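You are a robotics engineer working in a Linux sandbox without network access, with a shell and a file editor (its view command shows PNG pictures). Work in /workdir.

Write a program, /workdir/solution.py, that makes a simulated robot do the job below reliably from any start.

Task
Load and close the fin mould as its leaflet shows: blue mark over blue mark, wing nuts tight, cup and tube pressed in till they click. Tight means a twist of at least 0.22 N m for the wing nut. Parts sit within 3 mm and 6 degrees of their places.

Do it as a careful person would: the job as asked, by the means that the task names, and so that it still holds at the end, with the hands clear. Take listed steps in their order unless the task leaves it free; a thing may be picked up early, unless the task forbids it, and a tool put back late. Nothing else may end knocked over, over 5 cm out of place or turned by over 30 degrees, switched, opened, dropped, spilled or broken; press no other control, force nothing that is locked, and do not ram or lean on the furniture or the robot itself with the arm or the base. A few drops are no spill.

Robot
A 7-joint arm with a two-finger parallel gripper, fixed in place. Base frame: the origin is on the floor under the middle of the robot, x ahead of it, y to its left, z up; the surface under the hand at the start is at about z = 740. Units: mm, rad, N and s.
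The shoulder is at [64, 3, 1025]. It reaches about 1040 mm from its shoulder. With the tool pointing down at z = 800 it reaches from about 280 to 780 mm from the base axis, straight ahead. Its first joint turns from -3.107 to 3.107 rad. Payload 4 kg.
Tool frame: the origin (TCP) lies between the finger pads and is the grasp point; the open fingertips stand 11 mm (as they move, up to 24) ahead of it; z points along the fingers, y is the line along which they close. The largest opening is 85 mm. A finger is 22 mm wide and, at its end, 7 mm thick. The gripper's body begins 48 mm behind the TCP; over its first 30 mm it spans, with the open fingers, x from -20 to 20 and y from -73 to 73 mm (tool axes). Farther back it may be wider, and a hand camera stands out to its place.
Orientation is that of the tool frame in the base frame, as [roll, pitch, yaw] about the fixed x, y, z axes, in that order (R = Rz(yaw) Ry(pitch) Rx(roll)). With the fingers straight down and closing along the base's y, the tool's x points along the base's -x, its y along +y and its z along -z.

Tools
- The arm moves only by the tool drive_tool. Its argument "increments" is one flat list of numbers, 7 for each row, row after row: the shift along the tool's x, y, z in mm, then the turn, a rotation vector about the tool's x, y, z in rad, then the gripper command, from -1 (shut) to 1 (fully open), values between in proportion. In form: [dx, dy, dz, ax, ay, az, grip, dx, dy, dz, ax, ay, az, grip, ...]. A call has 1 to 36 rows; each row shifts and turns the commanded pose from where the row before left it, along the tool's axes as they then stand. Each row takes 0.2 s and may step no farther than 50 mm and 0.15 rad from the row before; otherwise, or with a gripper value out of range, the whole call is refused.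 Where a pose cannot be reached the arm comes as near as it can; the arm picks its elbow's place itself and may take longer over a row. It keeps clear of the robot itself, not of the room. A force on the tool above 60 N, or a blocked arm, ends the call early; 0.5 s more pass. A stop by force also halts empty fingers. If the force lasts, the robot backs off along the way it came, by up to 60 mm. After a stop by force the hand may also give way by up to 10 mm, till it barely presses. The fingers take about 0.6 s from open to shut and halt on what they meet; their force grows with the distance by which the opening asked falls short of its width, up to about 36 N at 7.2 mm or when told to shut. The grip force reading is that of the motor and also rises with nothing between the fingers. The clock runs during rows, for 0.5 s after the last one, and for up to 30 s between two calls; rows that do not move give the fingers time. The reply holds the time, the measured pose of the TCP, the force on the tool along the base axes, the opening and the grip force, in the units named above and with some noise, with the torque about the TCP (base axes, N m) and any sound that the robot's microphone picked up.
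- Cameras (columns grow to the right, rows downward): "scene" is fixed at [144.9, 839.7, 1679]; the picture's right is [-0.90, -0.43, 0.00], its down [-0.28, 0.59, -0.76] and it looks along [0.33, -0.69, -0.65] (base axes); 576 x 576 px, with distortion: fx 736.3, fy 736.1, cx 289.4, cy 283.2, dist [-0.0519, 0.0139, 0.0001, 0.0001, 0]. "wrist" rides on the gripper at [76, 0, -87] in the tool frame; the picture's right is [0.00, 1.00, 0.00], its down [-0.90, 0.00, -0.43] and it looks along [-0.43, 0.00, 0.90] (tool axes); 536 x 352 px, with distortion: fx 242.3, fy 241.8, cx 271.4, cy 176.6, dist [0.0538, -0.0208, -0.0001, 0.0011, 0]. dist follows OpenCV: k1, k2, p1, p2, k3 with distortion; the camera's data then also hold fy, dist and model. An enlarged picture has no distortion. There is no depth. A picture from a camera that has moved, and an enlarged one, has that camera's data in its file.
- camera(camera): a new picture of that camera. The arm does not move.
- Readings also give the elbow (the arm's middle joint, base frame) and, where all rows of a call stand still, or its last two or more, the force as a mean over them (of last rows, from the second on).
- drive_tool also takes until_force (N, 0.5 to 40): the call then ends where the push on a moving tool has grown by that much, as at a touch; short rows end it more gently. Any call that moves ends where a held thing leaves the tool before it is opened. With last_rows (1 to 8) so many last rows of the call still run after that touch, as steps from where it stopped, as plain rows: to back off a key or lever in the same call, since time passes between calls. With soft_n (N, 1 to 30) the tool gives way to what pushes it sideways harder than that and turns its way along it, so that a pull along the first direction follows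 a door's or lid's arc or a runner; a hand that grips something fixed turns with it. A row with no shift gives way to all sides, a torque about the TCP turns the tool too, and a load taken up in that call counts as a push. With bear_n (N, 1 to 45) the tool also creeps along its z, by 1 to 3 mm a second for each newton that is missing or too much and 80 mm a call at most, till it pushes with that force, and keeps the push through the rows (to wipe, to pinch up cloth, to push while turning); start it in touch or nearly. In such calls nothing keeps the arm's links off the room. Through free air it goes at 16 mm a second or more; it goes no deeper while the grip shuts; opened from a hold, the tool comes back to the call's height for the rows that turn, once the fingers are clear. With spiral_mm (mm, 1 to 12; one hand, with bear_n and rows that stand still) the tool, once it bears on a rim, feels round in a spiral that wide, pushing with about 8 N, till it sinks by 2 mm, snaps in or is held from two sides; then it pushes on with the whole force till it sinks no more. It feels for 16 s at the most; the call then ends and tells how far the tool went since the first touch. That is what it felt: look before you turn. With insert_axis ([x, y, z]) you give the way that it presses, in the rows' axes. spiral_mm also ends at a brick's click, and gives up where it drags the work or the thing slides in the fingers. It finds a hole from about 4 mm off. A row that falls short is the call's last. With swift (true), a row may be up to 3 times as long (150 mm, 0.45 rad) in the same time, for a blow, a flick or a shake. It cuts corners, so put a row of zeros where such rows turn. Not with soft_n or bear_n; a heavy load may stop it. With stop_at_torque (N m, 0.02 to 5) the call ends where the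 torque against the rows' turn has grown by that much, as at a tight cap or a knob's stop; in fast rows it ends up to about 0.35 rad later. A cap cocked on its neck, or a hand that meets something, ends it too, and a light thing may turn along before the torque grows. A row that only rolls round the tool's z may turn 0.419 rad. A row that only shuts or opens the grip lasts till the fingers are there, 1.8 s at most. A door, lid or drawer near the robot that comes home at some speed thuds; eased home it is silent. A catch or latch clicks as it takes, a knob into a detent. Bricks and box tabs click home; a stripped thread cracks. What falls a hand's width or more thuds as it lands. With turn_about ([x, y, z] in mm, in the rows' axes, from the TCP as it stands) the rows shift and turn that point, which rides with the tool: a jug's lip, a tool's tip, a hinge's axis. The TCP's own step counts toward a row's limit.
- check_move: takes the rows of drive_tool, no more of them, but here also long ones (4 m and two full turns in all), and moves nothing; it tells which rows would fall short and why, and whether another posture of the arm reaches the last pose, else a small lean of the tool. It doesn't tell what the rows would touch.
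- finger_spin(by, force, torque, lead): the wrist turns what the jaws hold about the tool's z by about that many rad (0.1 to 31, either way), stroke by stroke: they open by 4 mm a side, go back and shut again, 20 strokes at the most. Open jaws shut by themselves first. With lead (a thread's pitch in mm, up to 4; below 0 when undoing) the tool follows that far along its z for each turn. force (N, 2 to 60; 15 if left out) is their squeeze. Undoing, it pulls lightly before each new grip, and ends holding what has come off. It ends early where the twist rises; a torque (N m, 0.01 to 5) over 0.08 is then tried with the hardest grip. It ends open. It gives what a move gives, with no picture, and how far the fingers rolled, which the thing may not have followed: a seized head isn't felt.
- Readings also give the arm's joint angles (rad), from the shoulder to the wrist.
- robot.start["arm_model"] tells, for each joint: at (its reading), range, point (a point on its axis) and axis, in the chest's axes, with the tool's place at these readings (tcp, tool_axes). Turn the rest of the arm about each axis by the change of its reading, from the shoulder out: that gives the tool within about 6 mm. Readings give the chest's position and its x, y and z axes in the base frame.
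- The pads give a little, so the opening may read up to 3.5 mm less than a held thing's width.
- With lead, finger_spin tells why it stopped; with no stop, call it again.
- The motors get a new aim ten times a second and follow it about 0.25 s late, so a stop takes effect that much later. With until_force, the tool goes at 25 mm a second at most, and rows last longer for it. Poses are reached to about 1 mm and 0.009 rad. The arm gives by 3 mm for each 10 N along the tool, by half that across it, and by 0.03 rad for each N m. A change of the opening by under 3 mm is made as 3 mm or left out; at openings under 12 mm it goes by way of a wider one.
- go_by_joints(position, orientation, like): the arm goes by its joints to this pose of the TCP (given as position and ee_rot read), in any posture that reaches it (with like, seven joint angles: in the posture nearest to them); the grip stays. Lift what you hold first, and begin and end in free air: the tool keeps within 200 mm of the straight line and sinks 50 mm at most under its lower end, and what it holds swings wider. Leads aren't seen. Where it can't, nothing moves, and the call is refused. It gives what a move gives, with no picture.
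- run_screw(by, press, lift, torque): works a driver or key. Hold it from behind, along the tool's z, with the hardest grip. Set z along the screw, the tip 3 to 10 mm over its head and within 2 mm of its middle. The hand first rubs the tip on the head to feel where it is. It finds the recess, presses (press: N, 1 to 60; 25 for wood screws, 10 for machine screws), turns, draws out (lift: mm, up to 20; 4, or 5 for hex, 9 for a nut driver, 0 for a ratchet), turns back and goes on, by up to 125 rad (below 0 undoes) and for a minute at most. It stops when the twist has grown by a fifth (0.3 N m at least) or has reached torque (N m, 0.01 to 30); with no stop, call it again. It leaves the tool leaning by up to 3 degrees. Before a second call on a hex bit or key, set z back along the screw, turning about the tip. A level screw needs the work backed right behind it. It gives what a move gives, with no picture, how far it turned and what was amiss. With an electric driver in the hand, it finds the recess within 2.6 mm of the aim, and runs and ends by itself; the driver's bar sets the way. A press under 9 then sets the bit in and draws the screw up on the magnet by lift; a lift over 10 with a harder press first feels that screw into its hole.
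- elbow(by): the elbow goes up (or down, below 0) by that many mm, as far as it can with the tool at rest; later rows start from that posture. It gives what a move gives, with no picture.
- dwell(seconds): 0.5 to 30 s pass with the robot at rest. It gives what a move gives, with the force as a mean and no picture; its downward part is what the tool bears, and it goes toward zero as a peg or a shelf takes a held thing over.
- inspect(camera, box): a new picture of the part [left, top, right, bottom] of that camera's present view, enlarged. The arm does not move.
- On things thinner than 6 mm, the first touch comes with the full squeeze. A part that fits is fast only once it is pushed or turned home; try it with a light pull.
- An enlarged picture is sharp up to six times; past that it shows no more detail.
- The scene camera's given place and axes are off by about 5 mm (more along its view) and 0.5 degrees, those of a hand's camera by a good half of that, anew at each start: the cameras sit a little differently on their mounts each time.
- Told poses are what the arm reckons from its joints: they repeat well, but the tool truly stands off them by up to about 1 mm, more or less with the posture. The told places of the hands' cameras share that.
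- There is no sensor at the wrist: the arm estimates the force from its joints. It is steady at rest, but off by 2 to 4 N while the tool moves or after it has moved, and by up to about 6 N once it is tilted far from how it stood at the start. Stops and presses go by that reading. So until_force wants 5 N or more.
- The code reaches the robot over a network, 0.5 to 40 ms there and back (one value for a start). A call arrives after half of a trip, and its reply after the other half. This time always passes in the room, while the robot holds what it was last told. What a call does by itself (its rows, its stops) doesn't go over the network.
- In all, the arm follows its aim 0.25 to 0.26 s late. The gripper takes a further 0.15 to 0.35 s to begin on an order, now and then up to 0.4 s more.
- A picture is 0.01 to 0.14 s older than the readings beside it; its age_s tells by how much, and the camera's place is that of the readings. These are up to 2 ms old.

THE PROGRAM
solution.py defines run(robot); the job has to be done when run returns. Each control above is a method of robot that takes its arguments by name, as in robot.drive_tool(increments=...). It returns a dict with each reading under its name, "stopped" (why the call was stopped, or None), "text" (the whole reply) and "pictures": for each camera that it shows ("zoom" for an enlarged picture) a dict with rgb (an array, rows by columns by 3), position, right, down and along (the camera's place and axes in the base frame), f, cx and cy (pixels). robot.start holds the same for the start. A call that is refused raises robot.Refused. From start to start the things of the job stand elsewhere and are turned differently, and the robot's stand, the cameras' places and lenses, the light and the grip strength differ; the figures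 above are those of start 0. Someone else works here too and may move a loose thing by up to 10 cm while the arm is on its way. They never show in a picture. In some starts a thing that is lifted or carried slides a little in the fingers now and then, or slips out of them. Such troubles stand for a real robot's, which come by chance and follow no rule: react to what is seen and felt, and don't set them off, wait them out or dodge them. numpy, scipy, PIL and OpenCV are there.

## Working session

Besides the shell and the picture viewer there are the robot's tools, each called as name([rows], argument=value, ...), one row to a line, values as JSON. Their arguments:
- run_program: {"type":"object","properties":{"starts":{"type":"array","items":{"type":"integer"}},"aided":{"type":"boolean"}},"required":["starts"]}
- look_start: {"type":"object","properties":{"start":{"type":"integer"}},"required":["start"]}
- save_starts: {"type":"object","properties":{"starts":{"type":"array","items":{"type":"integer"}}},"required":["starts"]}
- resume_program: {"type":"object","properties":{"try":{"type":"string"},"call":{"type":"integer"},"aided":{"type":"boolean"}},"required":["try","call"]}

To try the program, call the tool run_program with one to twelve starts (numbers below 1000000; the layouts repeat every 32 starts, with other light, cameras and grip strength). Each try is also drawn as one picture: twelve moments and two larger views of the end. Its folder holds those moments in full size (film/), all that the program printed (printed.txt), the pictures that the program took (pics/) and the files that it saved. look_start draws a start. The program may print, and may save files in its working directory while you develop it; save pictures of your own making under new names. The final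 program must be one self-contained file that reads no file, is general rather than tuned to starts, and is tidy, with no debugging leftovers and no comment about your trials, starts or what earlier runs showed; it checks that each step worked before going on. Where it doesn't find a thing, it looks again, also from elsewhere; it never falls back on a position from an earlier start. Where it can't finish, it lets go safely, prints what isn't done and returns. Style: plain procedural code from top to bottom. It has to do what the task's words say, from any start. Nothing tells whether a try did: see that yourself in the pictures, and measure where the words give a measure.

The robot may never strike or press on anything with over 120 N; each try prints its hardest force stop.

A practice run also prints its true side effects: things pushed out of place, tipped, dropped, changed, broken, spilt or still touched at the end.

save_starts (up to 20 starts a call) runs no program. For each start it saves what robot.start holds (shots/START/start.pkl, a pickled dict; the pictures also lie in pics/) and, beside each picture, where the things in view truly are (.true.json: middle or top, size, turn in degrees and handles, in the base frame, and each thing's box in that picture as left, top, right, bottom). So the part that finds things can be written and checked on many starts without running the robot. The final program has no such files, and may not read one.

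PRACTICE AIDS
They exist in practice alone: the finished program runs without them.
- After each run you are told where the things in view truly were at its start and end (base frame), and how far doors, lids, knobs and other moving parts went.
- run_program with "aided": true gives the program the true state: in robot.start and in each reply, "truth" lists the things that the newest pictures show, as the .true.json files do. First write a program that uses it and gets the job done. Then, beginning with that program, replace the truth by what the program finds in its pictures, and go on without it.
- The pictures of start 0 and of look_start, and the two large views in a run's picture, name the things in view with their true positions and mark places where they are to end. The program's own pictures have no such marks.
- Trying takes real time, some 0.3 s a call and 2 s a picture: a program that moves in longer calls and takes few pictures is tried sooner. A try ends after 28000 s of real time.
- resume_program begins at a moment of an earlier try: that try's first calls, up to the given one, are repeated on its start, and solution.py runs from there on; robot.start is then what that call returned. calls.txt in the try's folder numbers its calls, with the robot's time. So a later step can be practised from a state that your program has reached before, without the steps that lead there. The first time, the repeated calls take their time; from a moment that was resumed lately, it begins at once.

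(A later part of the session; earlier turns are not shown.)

```bash
cd /workdir && ls && cat build.sh && wc -l src/* && cat src/a_head.py src/b_shapes.py src/c_fit.py
```

```text
__pycache__
build.sh
dev
mont.py
pics
runs
shots
solution.py
src
start0
v
#!/bin/bash
# ./build.sh            -> solution.py from src/*.py
# ./build.sh dev/x.py   -> the same with dev files appended
cd /workdir && cat src/*.py "$@" > solution.py && python3 -m py_compile solution.py && wc -l solution.py
  112 src/a_head.py
   74 src/b_shapes.py
  180 src/c_fit.py
  187 src/d_world.py
  254 src/e_arm.py
  110 src/f_look.py
  377 src/g_job.py
 1294 total
"""Load and close the fin mould: dowels, bushes, core, top, wing nuts, cup, tube.

Lengths are in mm, angles in rad. A pose is a 4 x 4 matrix in the base frame.
A part's own frame has its origin under its foot and z upward as it sits in the mould.
"""
from itertools import product
from types import SimpleNamespace as Bag

import cv2
import numpy as np
from scipy.spatial import ConvexHull
from scipy.spatial.transform import Rotation

BENCH = 740.0
UP = np.array([0.0, 0.0, 1.0])

arm = Bag()      # the robot, its last reading, the grip command and what it holds
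lens = Bag()     # the correction of the hand camera's mount and focal length
world = Bag()    # the mould, the parts that sit in it and the loose things


class Trouble(Exception):
    """A step did not work; it may be tried again."""


# ---------------------------------------------------------------- geometry

def pose(place=(0, 0, 0), turn=(0, 0, 0)):
    T = np.eye(4)
    T[:3, :3] = cv2.Rodrigues(np.array(turn, float))[0]
    T[:3, 3] = place
    return T


def spin(angle):
    return pose(turn=(0, 0, angle))


def lean(angle):
    return pose(turn=(0, angle, 0))


def about(point, T):
    """The motion T, made about the given point."""
    return pose(point) @ T @ pose(-np.asarray(point, float))


def apply(T, points):
    """Points moved by one pose, or by each of a stack of poses."""
    points = np.asarray(points, float)
    moved = points @ np.swapaxes(T[..., :3, :3], -1, -2)
    return moved + (T[..., None, :3, 3] if points.ndim > 1 else T[..., :3, 3])


def inv(T):
    return np.linalg.inv(T)


def turn_of(T):
    return Rotation.from_matrix(T[:3, :3]).as_rotvec()


def bearing(v):
    return np.arctan2(v[..., 1], v[..., 0])


def wrap(angle):
    return (angle + np.pi) % (2 * np.pi) - np.pi


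def norm(v):
    return np.linalg.norm(v, axis=-1)


def unit(v):
    return v / np.maximum(norm(v), 1e-9)[..., None]


def round_about(count):
    return np.arange(count) * 2 * np.pi / count


def circle(radius, z, x=0.0, y=0.0):
    a = round_about(32)
    return np.stack([x + radius * np.cos(a), y + radius * np.sin(a), np.full(32, float(z))], 1)


def lathe(*profile, x=0.0, y=0.0):
    return np.vstack([circle(radius, z, x, y) for radius, z in profile])


def block(xs, ys, zs):
    return np.array(list(product(xs, ys, zs)), float)


def level(outline, z):
    return np.array([(x, y, z) for x, y in outline], float)


def rectangle(xs, ys, z):
    return level([(xs[i], ys[j]) for i, j in ((0, 0), (1, 0), (1, 1), (0, 1))], z)


def along(corners, spacing):
    """Evenly spaced points on a closed polygon, and its direction at each."""
    sides = np.roll(corners, -1, 0) - corners
    ends = np.cumsum(norm(sides))
    count = max(20, int(ends[-1] / spacing))
    s = (np.arange(count) + 0.5) * ends[-1] / count
    i = np.searchsorted(ends, s)
    way = unit(sides[i])
    return corners[i] + sides[i] - way * (ends[i] - s)[:, None], way


# ---------------------------------------------------------------- shapes

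def shape(solids, marks=(), spacing=2.0):
    """A thing as convex solids and closed lines on their faces."""
    corners = np.vstack(solids)
    planes = [np.unique(ConvexHull(solid).equations.round(4), axis=0) for solid in solids]
    middle = (corners.min(0) + corners.max(0)) / 2
    return Bag(solids=solids, marks=[along(mark, spacing) for mark in marks], planes=planes,
               spacing=spacing, corners=corners, middle=middle, radius=norm(corners - middle).max())


DOWEL_HOLES = [(-90, 36), (90, 36)]
STUDS = [(-94, -8), (94, -8)]
PINS = [(-47, 12), (-47, -14)]
CUP_HOLE = (-50, -8)
VENT = (52, 13)
FACE, FLOOR, LID = 34.0, 25.5, 52.0    # over the bench: the base's face, its cavity, the top's face
BLUE_MARK = (-60, -30), (-52, -41)
FIN = [(-18, 28.9), (108.5, 26.5), (114, 17.8), (104.2, 2.2), (78.8, -13.8), (37.5, -26), (-18, -29)]
WING = [(7, 2.5), (15.6, 7), (21.1, 14.8), (19.6, 21.2), (14.8, 21.5), (7, 11)]

SHAPES = {
    'base': shape(
        [block((-122, 122), (-73, 73), (0, 12)), block((-109.8, 109.8), (-54.8, 54.8), (12, FACE))]
        + [lathe((4, FACE), (4, 59), (3.03, 60), x=x, y=y) for x, y in STUDS]
        + [lathe((3, FACE), (3, 36), (1.56, 39.4), x=x, y=y) for x, y in PINS],
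        [rectangle(*BLUE_MARK, FACE)] + [circle(5.2, FACE - 0.8, x, y) for x, y in DOWEL_HOLES]
        + [circle(3.03, 60, x, y) for x, y in STUDS] + [circle(1.56, 39.4, x, y) for x, y in PINS], spacing=5),
    'top': shape(
        [block((-109.8, 109.8), (-54.8, 54.8), (0, 18)), block((-23.5, 29.2), (-9, 9), (18, 48))],
        [rectangle(*BLUE_MARK, 18), circle(5.1, 17.6, *CUP_HOLE), circle(4.1, 17.6, *VENT)]
        + [circle(5.15, 16.9, x, y) for x, y in DOWEL_HOLES + STUDS], spacing=5),
    'core': shape(
        [np.vstack([level(FIN, 0), level(FIN, 17)])],
        [circle(7.5, z, 0, y) for y in (-13, 13) for z in (0.9, 16.1)], spacing=4),
    'dowel': shape(
        [lathe((3.55, 0), (5, 4), (5, 32), (3.55, 36))], [circle(3.55, 0), circle(3.55, 36)], spacing=2.5),
    'bush': shape(
        [lathe((6.95, 0.4), (6.95, 16.6))], [circle(r, z) for r in (4.15, 6.5) for z in (0, 17)]),
    'nut': shape(
        [lathe((11.5, 0), (11.5, 2.6)), lathe((7.5, 2.6), (7.5, 10.8))]
        + [np.array([(side * x, y, z) for x, z in WING for y in (-1.5, 1.5)]) for side in (-1, 1)],
        [circle(4.8, 11), circle(7.1, 11), circle(4.8, 0)]),
    'cup': shape(
        [lathe((15.2, 8), (16, 8.8), (16, 39.7), (15.7, 40)), lathe((4.4, 0), (4.85, 0.5), (4.85, 8))],
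        [circle(13.7, 40), circle(3, 0)]),
    'tube': shape(
        [lathe((6.5, 8), (6.5, 49.5), (6, 50)), lathe((3.4, 0), (3.85, 0.5), (3.85, 8))],
        [circle(3.95, 50)], spacing=2.5),
    'block': shape(
        [block((-98, 98), (-24, 24), (0, 18))], [circle(5.5, 17.5, x) for x in (-73, -28, 74)], spacing=5),
}


def tip(width):
    """How far the fingertips stand ahead of the TCP at this opening."""
    return np.sqrt(57.15 ** 2 - (width / 2 - 5.5) ** 2) - 32.5


def hand_boxes(width):
    """The hand in the tool frame as boxes: fingers first, then its body, camera and wrist."""
    y, z = width / 2, tip(width)
    finger = [((-11, 11), (y, y + 7), (z - 38, z)),
              ((-8, 8), (y + 7, y + 14.5), (z - 38, z - 2)),
              ((-14, 14), (y + 7, y + 23), (z - 38, z - 22)),
              ((-19, 19), (min(y, 12), y + 32), (z - 65, z - 38))]
    other = [(xs, (-ys[1], -ys[0]), zs) for xs, ys, zs in finger]
    wide = max(y + 32, 64)
    return finger + other + [
        ((-20, 20), (-wide, wide), (-85, -48)), ((-38, 38), (-45, 45), (-140, -72)),
        ((-46, 46), (-46, 46), (-360, -140)), ((63, 101), (-14, 14), (-118, -81)),
        ((40, 90), (-48, 48), (-170, -135)), ((-66, -38), (-20, 20), (-150, -95))]


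# ---------------------------------------------------------------- pictures and fitting

OPPONENT = np.array([[0.33, 0.33, 0.33], [0.9, -0.9, 0], [0.45, 0.45, -0.9]], np.float32)


def make_view(picture, tool, width, held=()):
    """A picture with its camera, and with the fingers and held thing that hide parts of it."""
    told = np.eye(4)
    told[:3] = np.stack([picture[key] for key in ('right', 'down', 'along', 'position')], 1)
    rgb = picture['rgb'].astype(np.float32)
    colour = cv2.GaussianBlur(rgb @ OPPONENT.T, (0, 0), 1.0)
    light = cv2.blur(colour[..., 0], (61, 61)) + 20
    fingers = shape([block(*box) + block(*[(-1, 1)] * 3) for box in hand_boxes(width)[:9]])
    return Bag(rgb=rgb, colour=colour / light[..., None], told=told, f=picture['f'],
               centre=np.array([picture['cx'], picture['cy']]), size=np.array(rgb.shape[1::-1]),
               screens=[(fingers, tool), *held], fields={}, masks={})


def camera_of(view):
    return view.told @ lens.mount


def project(view, points):
    seen = apply(inv(camera_of(view)), points)
    return view.centre + view.f * lens.scale * seen[..., :2] / np.maximum(seen[..., 2:], 1)


def cast(view, pixels, z):
    """Where the rays through these pixels meet the level z."""
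    C = camera_of(view)
    flat = (np.asarray(pixels, float) - view.centre) / (view.f * lens.scale)
    rays = flat @ C[:3, :2].T + C[:3, 2]
    return C[:3, 3] + rays * (z - C[2, 3]) / rays[..., 2:]


def within(view, pixels, border=3):
    return ((pixels > border) & (pixels < view.size - 1 - border)).all(-1)


def pixels_per_mm(view, point):
    return view.f / max(apply(inv(view.told), point)[2], 50)


def sample(image, pixels):
    return cv2.remap(image, pixels.astype(np.float32), None, cv2.INTER_LINEAR, borderMode=cv2.BORDER_REPLICATE)


def hidden(eye, points, screens):
    """Which points lie behind or inside any solid of the screens."""
    gone = np.zeros(len(points), bool)
    for form, T in screens:
        back = inv(T)
        start, ends = apply(back, eye), apply(back, points)
        for planes in form.planes:
            a = planes[:, :3] @ start + planes[:, 3] + 0.15
            b = ends @ planes[:, :3].T + planes[:, 3] + 0.15
            crossing = a / np.where(a == b, 1e-9, a - b)
            enter = np.where(a > b, crossing, 0).max(1)
            leave = np.where(a < b, crossing, 2).min(1)
            gone |= (enter < leave) & (norm(ends - start) * (1 - enter) > 2.5)
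    return gone


def edges(form, T, view, screens=()):
    """Points on the edges that a shape at T shows in the view, and the edges' normals there."""
    eye = camera_of(view)[:3, 3]
    lines = list(form.marks)
    for solid in form.solids:
        hull = cv2.convexHull(project(view, apply(T, solid)).astype(np.float32), returnPoints=False)
        lines.append(along(solid[hull.ravel()], form.spacing))
    points = apply(T, np.vstack([line[0] for line in lines]))
    ways = np.vstack([line[1] for line in lines]) @ T[:3, :3].T
    pixels = project(view, points)
    normals = unit(project(view, points + 0.1 * ways) - pixels)[:, ::-1] * (1, -1)
    shown = within(view, pixels)
    shown[shown] = ~hidden(eye, points[shown], [(form, T), *view.screens, *screens])
    return points[shown], normals[shown]


def edge_field(view, blur):
    """Strength (0 to 1) and doubled direction of the colour edges, seen at this scale in pixels."""
    blur = max(1.0, round(2 * blur) / 2)
    if blur not in view.fields:
        smooth = cv2.GaussianBlur(view.colour, (0, 0), blur) if blur > 1 else view.colour
        down, right = np.gradient(smooth * blur, axis=(0, 1))
        xx, yy, xy = (right ** 2).sum(2), (down ** 2).sum(2), (right * down).sum(2)
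        view.fields[blur] = np.dstack([xx - yy, 2 * xy]) / (xx + yy + 0.025 ** 2)[..., None]
    return view.fields[blur]


def agreement(form, T, views, shifts, blur, screens=()):
    """How well the pictures show the shape's edges (about 0 to 1), for each shift of T."""
    total, count = np.zeros(len(shifts)), 0
    for view in views:
        points, normals = edges(form, T, view, screens)
        if len(points):
            field = edge_field(view, blur * pixels_per_mm(view, points[0]))
            doubled = np.stack([normals[:, 0] ** 2 - normals[:, 1] ** 2, 2 * normals.prod(1)], 1)
            total += np.einsum('spc,pc->s', sample(field, project(view, points + shifts[:, None])), doubled)
            count += len(points)
    return total / (count + 10)


def quality(form, T, views, screens=()):
    return agreement(form, T, views, np.zeros((1, 3)), 0.35, screens)[0]


def slide_search(form, guesses, views, reach, step, screens=(), plane=np.eye(3)[:2]):
    """Each guess, slid in the plane to where it agrees best with the pictures; the best come first."""
    line = np.arange(-reach, reach + step / 2, step)
    shifts = np.array(list(product(line, line))) @ plane
    found = []
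    for T in guesses:
        scores = agreement(form, T, views, shifts, 0.6 * step, screens)
        found.append((scores.max(), pose(shifts[scores.argmax()]) @ T))
    return [T for _, T in sorted(found, key=lambda item: -item[0])]


def snap(view, points, normals, window):
    """Offset in pixels from each point to the nearest strong edge along its normal, and a weight."""
    reach = max(window * pixels_per_mm(view, points[0]), 2.0)
    steps = np.linspace(-reach, reach, 2 * int(min(reach, 12) * 2) + 1)
    lines = project(view, points)[:, None] + steps[None, :, None] * normals[:, None]
    half = normals[:, None] * max(0.75, reach / 12)
    slope = norm(sample(view.colour, lines + half) - sample(view.colour, lines - half))
    peaks = (slope[:, 1:-1] >= slope[:, :-2]) & (slope[:, 1:-1] > slope[:, 2:])
    best = (peaks * np.sqrt(slope[:, 1:-1]) * np.exp(-(steps[1:-1] / reach) ** 2)).argmax(1)
    rows = np.arange(len(points))
    a, b, c = (slope[rows, best + k] for k in range(3))
    offset = steps[best + 1] + (steps[1] - steps[0]) * (a - c) / np.minimum(2 * (a - 2 * b + c), -1e-6)
    return offset, peaks[rows, best] * b ** 2 / (b ** 2 + 0.06 ** 2)


def refine(parts, T, views, leeway, windows=(2, 1.2, 0.7, 0.5), screens=(), axes=None, calibrate=False):
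    """Fit the pose T of a group of (shape, pose in the group) to the pictures.

    leeway tells how far it may be off along and about the axes (the base frame's if none are given).
    With calibrate, the camera's mount and focal length are fitted too.
    """
    pivot = pose(apply(T @ parts[0][1], parts[0][0].middle))
    if axes is not None:
        pivot[:3, :3] = axes[:3, :3]
    leeway = np.array([*leeway, *([4, 4, 4, 0.01, 0.01, 0.01, 0.01] if calibrate else [])]) + 1e-6
    mount, scale = lens.mount, lens.scale

    def motion(x):
        if calibrate:
            lens.mount, lens.scale = mount @ pose(x[6:9], x[9:12]), scale * (1 + x[12])
        return pivot @ pose(x[:3], x[3:6]) @ inv(pivot)

    x = np.zeros(len(leeway))
    for window in windows:
        M = motion(x)
        placed = [(form, M @ T @ seat) for form, seat in parts]
        pairs = []
        for view, (form, at) in product(views, placed):
            points, normals = edges(form, at, view, [*screens, *(p for p in placed if p[1] is not at)])
            if len(points):
                offset, weight = snap(view, points, normals, window)
                goal = project(view, points) + offset[:, None] * normals
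                pairs.append((view, apply(inv(M), points), normals / pixels_per_mm(view, points[0]), goal, weight))
        if not pairs:
            break

        def misses(x):
            M = motion(x)
            return np.concatenate([((project(view, apply(M, points)) - goal) * normals).sum(1)
                                   for view, points, normals, goal, _ in pairs])

        weight = np.concatenate([pair[4] for pair in pairs])
        miss = misses(x)
        slopes = np.stack([misses(x + nudge) - miss for nudge in np.diag(leeway * 1e-3)], 1) * 1e3
        step = np.zeros(len(x))
        for _ in range(5):
            trust = weight / (1 + ((miss + slopes @ step) / (0.4 * window)) ** 2) / 0.6 ** 2
            step = -np.linalg.solve(slopes.T * trust @ slopes + np.eye(len(x)), slopes.T @ (trust * miss) + x / leeway)
        x = x + step * leeway
    return motion(x) @ T
```

```bash
cd /workdir && cat src/d_world.py src/e_arm.py
```

```text
# ---------------------------------------------------------------- what stands where

MAP_CORNER, MAP_SIZE = np.array([50, -750]), np.array([1100, 1500])


def mould_parts():
    """The base and the parts that sit in it, each as (shape, pose in the mould)."""
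    return [(SHAPES['base'], np.eye(4))] + [(SHAPES[step.kind], step.seat) for step in world.done]


def scenery(skip=None):
    """Everything known but the one thing to skip, each as (shape, pose)."""
    mould = [] if world.mould is None else [(form, world.mould @ seat) for form, seat in mould_parts()]
    return mould + world.clutter + [(SHAPES[t.kind], t.T) for t in world.loose if t is not skip]


def around(T, form, skip=None):
    """The known things that are near enough to hide a part of this one."""
    middle = apply(T, form.middle)
    return [(other, at) for other, at in scenery(skip)
            if norm(apply(at, other.middle) - middle) < other.radius + form.radius + 40]


def height_map(things):
    """The height of the highest thing over each square millimetre of the bench."""
    heights = np.full(MAP_SIZE, BENCH, np.float32)
    for form, T in things:
        for solid, planes in zip(form.solids, form.planes):
            corners = apply(T, solid)
            outline = cv2.convexHull((corners[:, :2] - MAP_CORNER).round().astype(np.int32))[:, 0]
            low = np.clip(outline.min(0), 0, MAP_SIZE - 1)
            inside = np.zeros(np.clip(outline.max(0) + 1, low + 1, MAP_SIZE) - low, np.uint8)
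            cv2.fillConvexPoly(inside, np.ascontiguousarray((outline - low)[:, ::-1], np.int32), 1)
            cells = np.argwhere(inside) + low
            roofs = planes @ inv(T)
            roofs = roofs[roofs[:, 2] > 0.2]
            z = -((cells + MAP_CORNER) @ roofs[:, :2].T + roofs[:, 3]) / roofs[:, 2]
            z = np.clip(z.min(1), corners[:, 2].min(), corners[:, 2].max())
            heights[tuple(cells.T)] = np.maximum(heights[tuple(cells.T)], z)
    return heights


def widened(heights, margin):
    return cv2.dilate(heights, cv2.getStructuringElement(cv2.MORPH_ELLIPSE, (2 * margin + 1,) * 2))


def height_at(heights, points):
    cells = np.clip((points[..., :2] - MAP_CORNER + 0.5).astype(int), 0, MAP_SIZE - 1)
    return heights[cells[..., 0], cells[..., 1]]


def headroom(heights, poses, points):
    """For each pose, how far the points that ride on it could sink before they meet something."""
    placed = apply(poses, points)
    return (placed[..., 2] - height_at(heights, placed)).min(-1)


# ---------------------------------------------------------------- finding things

def turns(count, tilt=np.eye(4), full=2 * np.pi):
    return [spin(full * i / count) @ tilt for i in range(count)]


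def flips(*angles):
    return [spin(angle + half) for angle in angles for half in (0, np.pi)]


# colour and area (square mm) of the patch that gives a thing away, the point where that patch lies,
# the ways that it stands, the ways that it may lie, and how many of it the job has
LOOKS = {
    'base': ('blue', (150, 800), (-45, -46.5, FACE), flips(-0.05, 0, 0.05), [], 1),
    'top': ('blue', (150, 800), (-45, -46.5, 18), flips(-0.05, 0, 0.05), [], 1),
    'core': ('green', (3000, 9000), (37, 5, 17), flips(-0.2, -0.15, -0.1, -0.05), [], 1),
    'cup': ('red', (400, 2200), (0, 0, 22), [turn for tilt in (1.35, 1.57, 1.8) for turn in turns(24, lean(tilt))],
            [lean(np.pi)], 1),
    'tube': ('grey', (40, 1100), (0, 0, 38), turns(1), turns(36, lean(np.pi / 2)), 1),
    'nut': ('grey', (90, 1000), (0, 0, 7), turns(12, full=np.pi), turns(24, pose(turn=(2.06, 0, 0))), 2),
    'bush': ('brass', (25, 420), (0, 0, 15), turns(1), turns(12, lean(np.pi / 2), np.pi), 2),
    'dowel': ('grey', (14, 420), (0, 0, 35), turns(1), turns(18, lean(np.pi / 2), np.pi), 2),
}


def colour_mask(view, colour):
    if not view.masks:
        logs = np.log(cv2.GaussianBlur(view.rgb, (0, 0), 0.8) + 8)
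        a, b = logs[..., 0] - logs[..., 1], logs[..., 1] - logs[..., 2]
        ground = cv2.medianBlur(np.clip(128 + 100 * (a + b), 0, 255).astype(np.uint8), 81) / 100 - 1.28
        pale = (abs(a) < 0.1) & (abs(b) < 0.14)
        view.masks.update(blue=(a < -0.3) & (b < -0.33), green=(a < -0.07) & (b > 0.13),
                          red=(a > 0.62) & (b < a - 0.45), brass=(b > 0.42) & (b > a + 0.3),
                          pale=pale, grey=pale & (abs(a + b - ground) > 0.11))
    return cv2.morphologyEx(view.masks[colour].astype(np.uint8), cv2.MORPH_OPEN, np.ones((2, 2), np.uint8))


def patches(views, colour, smallest, largest):
    """Patches of a colour on the bench; those seen most steeply come first."""
    found = []
    for view in views:
        for contour in cv2.findContours(colour_mask(view, colour), cv2.RETR_EXTERNAL, cv2.CHAIN_APPROX_NONE)[0]:
            outline = cast(view, contour[:, 0], BENCH)
            moments = cv2.moments(cv2.convexHull(outline[:, :2].astype(np.float32)))
            if smallest < moments['m00'] < largest:
                place = np.array([moments['m10'] / moments['m00'], moments['m01'] / moments['m00'], BENCH])
                found.append(Bag(view=view, outline=outline, place=place, pixel=project(view, place),
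                                 whole=within(view, contour[:, 0], 0).all(),
                                 way=np.arctan2(2 * moments['mu11'], moments['mu20'] - moments['mu02']) / 2))
    return sorted(found, key=lambda patch: norm(patch.place - patch.view.told[:3, 3]))


def find_leaflet(views):
    """The leaflet, as a wedge that leans back from the first long sharp border of its white."""
    points = np.zeros((0, 3))
    for patch in patches(views, 'pale', 3000, np.inf):
        sharp = norm(sample(edge_field(patch.view, 1.5), project(patch.view, patch.outline)[None])[0]) > 0.6
        points = np.vstack([points, patch.outline[sharp]])
    points = points[(points[:, 0] > 550) & (abs(points[:, 1] - 50) < 400)]
    lines = []
    for angle in np.arange(-0.6, 0.6, 0.015):
        local = apply(spin(-angle), points)
        for offset in np.unique(local[:, 0] // 4) * 4:
            run = np.unique(local[abs(local[:, 0] - offset) < 4, 1] // 5) * 5
            if len(run) >= 16:
                run = max((run[(run >= first) & (run < first + 430)] for first in run), key=len)
                lines.append(Bag(length=len(run), angle=angle, offset=offset, ends=np.percentile(run, (2, 98))))
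    if not lines:
        return []
    longest = max(lines, key=lambda line: line.length)
    foot = min((line for line in lines if line.angle == longest.angle and line.length > 0.6 * longest.length),
               key=lambda line: line.offset)
    spare = max(15, 435 - np.ptp(foot.ends))
    wedge = [(x, y, z) for x, z in ((0, 0), (0, 8), (125, 270), (200, 0)) for y in foot.ends + (-spare, spare)]
    return [(shape([np.array(wedge)]), spin(foot.angle) @ pose((foot.offset, 0, BENCH)))]


def rested(form, turn, floor):
    """The shape, turned so, with its lowest point on that floor."""
    return pose((0, 0, floor - apply(turn, form.corners)[:, 2].min())) @ turn


def upright(T):
    return T[2, 2] > 0.999


def best_fit(kind, guesses, views, reach, step, screens=(), slack=0.0):
    """The best of the guesses, fitted to the pictures, and its quality."""
    form = SHAPES[kind]
    middle = apply(guesses[0], form.middle)
    views = [v for v in views if within(v, project(v, middle), -0.5 * form.radius * pixels_per_mm(v, middle))]
    views.sort(key=lambda view: norm(middle - view.told[:3, 3]))
    fits = []
    for T in slide_search(form, guesses, views[:2], reach, step, screens)[:3]:
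        leeway = (3, 3, slack, 0, 0, 0.1) if upright(T) else (3, 3, 2 + slack, 0.1, 0.1, 0.1)
        windows = (6, 4, 2, 1.2, 0.8) if form.radius > 50 else (2.5, 1.5, 1, 0.6)
        T = refine([(form, np.eye(4))], T, views, leeway, windows, screens)
        fits.append((quality(form, T, views, screens), T))
    return max(fits, key=lambda fit: fit[0])


def covered(patch, solids_only):
    """Whether a known thing explains the patch. Flat tops may be left out, since parts can lie on them."""
    things = scenery()
    if solids_only:
        things = [(Bag(planes=[planes for solid, planes in zip(form.solids, form.planes)
                               if np.ptp(solid, axis=0).max() < 60]), T) for form, T in things]
    return hidden(camera_of(patch.view)[:3, 3], patch.place[None], things + world.clutter)[0]


def search(kind, views, floor=BENCH, fallen=False, slack=0.0):
    """Places (quality, pose) where such a thing seems to rest on that floor; the best come first."""
    colour, areas, anchor, standing, lying, _ = LOOKS[kind]
    form = SHAPES[kind]
    ways, anchor = (lying, form.middle) if fallen else (standing, anchor)
    found, tried = [], []
    for patch in patches(views, colour, *areas) if ways else []:
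        guesses = []
        for way in ways:
            T = rested(form, spin(patch.way) @ way, floor)
            point = apply(T, anchor)
            spot = cast(patch.view, patch.pixel, point[2])
            guesses.append(pose(spot - point) @ T)
        fresh = all(norm(spot - other) > 5 for other in tried)
        if patch.whole and fresh and spot[0] > 260 and not covered(patch, floor > BENCH):
            tried.append(spot)
            found.append(best_fit(kind, guesses, views, 7.5, 1.5, around(guesses[0], form), slack))
    return sorted(found, key=lambda fit: -fit[0])


# ---------------------------------------------------------------- moving the arm

DOWN = pose(turn=(np.pi, 0, 0))
STILL = [0.0] * 6


def note(reply):
    arm.reply, arm.width = reply, reply['grip_width']
    arm.tool = pose(reply['position'])
    arm.tool[:3, :3] = Rotation.from_euler('xyz', reply['ee_rot']).as_matrix()
    heard = ''.join(line for line in reply['text'].splitlines() if line.startswith('heard'))
    arm.clicked |= 'snap' in heard or 'click' in heard


def drive(rows, **guards):
    """Run the rows; tell whether one of the guards stopped them."""
    for first in range(0, len(rows), 36):
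        increments = [float(value) for row in rows[first:first + 36] for value in (*row, arm.grip)]
        note(arm.robot.drive_tool(increments=increments, **guards))
        stop = arm.reply['stopped']
        if arm.held and ('left the tool' in (stop or '') or arm.width < arm.held.width - 4):
            kind, arm.held = arm.held.kind, None
            raise Trouble(f'the {kind} slipped out of the fingers')
        if stop and not guards:
            raise Trouble(stop)
        if stop:
            return True
    return False


def set_opening(width):
    arm.grip = float(np.clip(width / 42.5 - 1, -1, 1))


def jaws(width):
    set_opening(width)
    drive([STILL])


def raised(T, by):
    return pose(UP * by) @ T


def rows_through(poses, step, turn_step=0.14):
    rows = []
    for A, B in zip(poses, poses[1:]):
        change = inv(A) @ B
        shift, turn = change[:3, 3], turn_of(change)
        count = int(max(norm(shift) / step, norm(turn) / turn_step)) + 1
        rows += [[*apply(pose(turn=-turn * i / count), shift / count), *turn / count] for i in range(count)]
    return rows


def glide(goal, step=12, **guards):
    return drive(rows_through([arm.tool, goal], step) + [STILL] * (not guards), **guards)


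def off_by(goal):
    """How far the tool is from the goal, in mm at the fingers."""
    change = inv(arm.tool) @ goal
    return norm(change[:3, 3]) + 60 * norm(turn_of(change))


def settle(goal, tolerance=0.6):
    for _ in range(4):
        if off_by(goal) < tolerance:
            break
        glide(goal)


def lower(distance, force, step=3):
    """Go straight down till something pushes back; tell whether it did."""
    return glide(raised(arm.tool, -distance), step, until_force=force)


def posture(poses):
    """With the elbow up: the wrist's distance from the shoulder, its bend and its roll."""
    forward = poses[..., :3, 2]
    line = poses[..., :3, 3] - arm.hand * forward - arm.shoulder
    stretch, way = norm(line), unit(line)
    cosine = np.clip((arm.fore ** 2 + stretch ** 2 - arm.upper ** 2) / (2 * arm.fore * stretch), -1, 1)[..., None]
    forearm = cosine * way - np.sqrt(1 - cosine ** 2) * np.cross(way, unit(np.cross(UP, way)))
    hinge = np.cross(forearm, forward)
    roll = np.arctan2((hinge * poses[..., :3, 0]).sum(-1), -(hinge * poses[..., :3, 1]).sum(-1))
    return stretch, np.arctan2(norm(hinge), (forearm * forward).sum(-1)), roll


def swing(a, b):
    """The least turn that takes direction a to direction b."""
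    axis = np.cross(a, b)
    return unit(axis) * np.arctan2(norm(axis), a @ b)


def sweep(A, B, step):
    """Poses from A to B: the wrist goes straight and rolls the way that keeps it off its stops."""
    tilt = swing(A[:3, 2], B[:3, 2])
    twist = bearing((inv(pose(turn=tilt) @ A) @ B)[:3, 0])
    start, end = (apply(T, (0, 0, -arm.hand)) for T in (A, B))
    options = []
    for twist in (twist, twist - np.copysign(2 * np.pi, twist)):
        count = int(max(norm(end - start) / step, abs(twist) / 0.13, norm(tilt) / 0.08)) + 2
        poses = []
        for share in np.linspace(0, 1, count):
            T = pose(turn=tilt * share) @ A @ spin(twist * share)
            T[:3, 3] = start + (end - start) * share + arm.hand * T[:3, 2]
            poses.append(T)
        _, bend, roll = posture(np.array(poses))
        roll = np.unwrap(roll)
        roll += 2 * np.pi * np.round((arm.reply['joint angles'][6] - roll[0]) / (2 * np.pi))
        options.append((abs(roll[-1]), bend.min(), np.array(poses)))
    return min(options, key=lambda option: option[0])[1:]


def hand_points(width):
    points = []
    for i, box in enumerate(hand_boxes(width)):
        spacing = 6 if i < 8 and i % 4 < 2 else 12 if i < 9 else 24
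        grid = block(*(np.linspace(*ends, int(np.ceil(np.ptp(ends) / spacing)) + 1) for ends in box))
        points.append(grid[np.any([np.isin(grid[:, k], box[k]) for k in range(3)], 0)])
    return np.vstack(points)


def load_points():
    if not arm.held:
        return np.zeros((0, 3))
    form = SHAPES[arm.held.kind]
    foot = form.solids[0].min(0), form.solids[0].max(0)
    sole = block(*(np.arange(foot[0][k], foot[1][k], 12) for k in (0, 1)), [foot[0][2]])
    return apply(arm.held.T, np.vstack([form.corners, sole[:len(sole) * (form.radius > 50)]]))


def route(goal):
    """Rows to the goal that pass just over everything on the way."""
    step = 22 if arm.held else 40
    bend, poses = sweep(arm.tool, goal, step)
    if bend < 0.3:
        middle = poses[len(poses) // 2]
        middle = about(middle[:3, 3], pose(turn=swing(middle[:3, 2], -UP))) @ middle
        poses = np.concatenate([sweep(arm.tool, middle, step)[1], sweep(middle, goal, step)[1][1:]])
    heights = np.maximum(widened(height_map(scenery()), 12) + 9, BENCH + 24)
    points = np.vstack([hand_points(arm.width), hand_points(42.5 * (arm.grip + 1)), load_points()])
    need = np.maximum(0, -headroom(heights, poses, points))
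    index = np.arange(len(poses))
    lifts = (need - 0.7 * step * np.maximum(0, abs(index[:, None] - index) - 1)).max(1)
    poses = [raised(T, lift) for T, lift in zip(poses, lifts)]
    rise = rows_through([arm.tool, poses[0]], 12) + [STILL] if lifts[0] > 0.5 else []
    sink = [STILL] + rows_through([poses[-1], goal], 10) if lifts[-1] > 0.5 else []
    return rise + rows_through(poses, 1.2 * step) + sink + [STILL]


def travel(goal):
    drive(route(goal))
    if off_by(goal) > 8:
        note(arm.robot.elbow(by=300))
        drive(route(goal))
    if off_by(goal) > 8:
        raise Trouble('the arm fell short of a pose')


def unwind():
    """Go to a plain posture, elbow up, high over the middle of the bench."""
    glide(raised(arm.tool, max(0, BENCH + 200 - arm.tool[2, 3])), 30)
    note(arm.robot.go_by_joints(position=[520, 0, BENCH + 260], orientation=[np.pi, 0, np.pi / 2],
                                like=[0, 0.4, 0, 1.5, 0, 1.2, 1.5]))


# ---------------------------------------------------------------- planning grips and views

def strain(poses, roll=None):
    """How awkward the poses are for the arm; endless where it cannot take them and rise from them."""
    stretch, bend, rolls = posture(poses)
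    farthest = np.maximum(stretch, posture(raised(poses, 55))[0])
    limit = arm.upper + arm.fore - 7
    tilt = np.arccos(np.clip(-poses[..., 2, 2], -1, 1))
    cost = (tilt / 0.8) ** 2 + np.maximum(0, farthest - limit + 25) / 40 + np.maximum(0, 0.6 - bend)
    if roll is None:
        cost += 0.4 * (rolls / 2.7) ** 6 + 0.04 * abs(rolls - arm.reply['joint angles'][6])
    else:
        cost += 0.5 * abs(rolls - roll)
    able = (farthest < limit) & (stretch > 255) & (bend > 0.35) & (bend < 1.95) & (abs(rolls) < 2.7) & (tilt < 1.2)
    return np.where(able, cost, np.inf)


def pose_costs(poses, widths, heights, roll=None):
    """Strain, plus a price for coming near things with the hand at these openings."""
    cost = strain(poses, roll)
    points = np.vstack([hand_points(width) for width in widths])
    for margin, price in ((2, np.inf), (5, 0.8), (10, 0.3)):
        left = np.isfinite(cost)
        if left.any():
            cost[left] += np.where(headroom(widened(heights, margin), poses[left], points) < 0.9, price, 0)
    return cost


def grip_choices(point, width, spins, pads, price=0.0):
    """Tool poses in a part's frame that put the point at each (across, depth) of the pads, at every tilt."""
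    choices = [(pose(point) @ spin(angle) @ DOWN @ lean(tilt) @ pose((-across, 0, depth - tip(width))),
                price + 0.08 * abs(across) + 1.2 / depth)
               for angle, tilt, (across, depth) in product(spins, np.radians(np.arange(-105, 106, 7.5)), pads)]
    return Bag(width=width, poses=np.array([T for T, _ in choices]), prices=np.array([p for _, p in choices]))


SHALLOW = [(0, 4), (-5, 4), (5, 4), (-8, 3), (8, 3)]
DEEP = [(0, 12), (0, 7), (-5, 7), (5, 7)]
GRIPS = {
    'dowel': [grip_choices((0, 0, 29), 10, [0], DEEP + SHALLOW)],
    'bush': [grip_choices((0, 0, 13.5), 14, [0], SHALLOW), grip_choices((0, 0, 9), 14, [0], SHALLOW, 0.3)],
    'core': [grip_choices((x, 0, 13.5), 56, [0, np.pi], SHALLOW, price) for x, price in ((28, 0), (12, 0.5))],
    'top': [grip_choices((2, 0, 36), 18, [0, np.pi], DEEP)],
    'nut': [grip_choices((0, 0, 8.5), 15, [0, np.pi], SHALLOW),
            grip_choices((0, 0, 15), 42, [-np.pi / 2, np.pi / 2], DEEP + SHALLOW, 1.0)],
    'cup': [grip_choices((0, 0, 26), 31.6, [0], DEEP)],
    'tube': [grip_choices((0, 0, z), 13, [0], DEEP + SHALLOW, price) for z, price in ((40, 0), (45, 0.2))],
}
ROUND = ('dowel', 'bush', 'cup', 'tube')


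def plan(thing, goals, straight=False, roll=None):
    """The cheapest way to take the thing and to bring it to one of the goals, or None."""
    form = SHAPES[thing.kind]
    others = scenery(thing)
    own = [(Bag(solids=form.solids[:1], planes=form.planes[:1]), thing.T)] if thing.kind in ('top', 'nut') else []
    here, there = height_map(others + own), height_map(others)
    starts = thing.T @ np.array(turns(24 if thing.kind in ROUND else 1))
    if thing.kind in ('dowel', 'bush') and not upright(thing.T):
        starts = np.concatenate([starts, starts @ about(form.middle, DOWN)])
    best = None
    for grips, gap in product(GRIPS[thing.kind][:1 if straight else None], (14, 7)):
        widths = grips.width, grips.width + gap
        picks = pose_costs(starts[:, None] @ grips.poses, widths, here)
        useful = np.isfinite(picks).any(0) & ((grips.poses[:, 2, 2] < -0.9999) | (not straight))
        if not useful.any():
            continue
        tools = goals[:, None] @ grips.poses[useful]
        places = pose_costs(tools, (grips.width, grips.width + 8), there, roll) + np.maximum(0, -2 * tools[..., 2, 0])
        total = grips.prices[useful] + picks[:, useful].min(0) + places.min(0) + 0.6 * (gap < 10)
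        k = total.argmin()
        if np.isfinite(total[k]) and (best is None or total[k] < best.cost):
            best = Bag(cost=total[k], grip=grips.poses[useful][k], width=grips.width, opening=widths[1],
                       start=starts[picks[:, useful][:, k].argmin()], goal=goals[places[:, k].argmin()])
    return best


def vantage(point, sight):
    """An easy tool pose from which the camera has the point at these coordinates of its own."""
    seen = apply(lens.nominal, sight)
    poses = np.array([pose(point) @ spin(angle) @ DOWN @ lean(tilt) @ pose(-seen)
                      for angle, tilt in product(round_about(24), (0, -0.25, 0.25, -0.5, 0.5))])
    costs = pose_costs(raised(poses, -15), [arm.width], height_map(scenery()))
    if not np.isfinite(costs.min()):
        raise Trouble('no place to look from')
    return poses[costs.argmin()]
```

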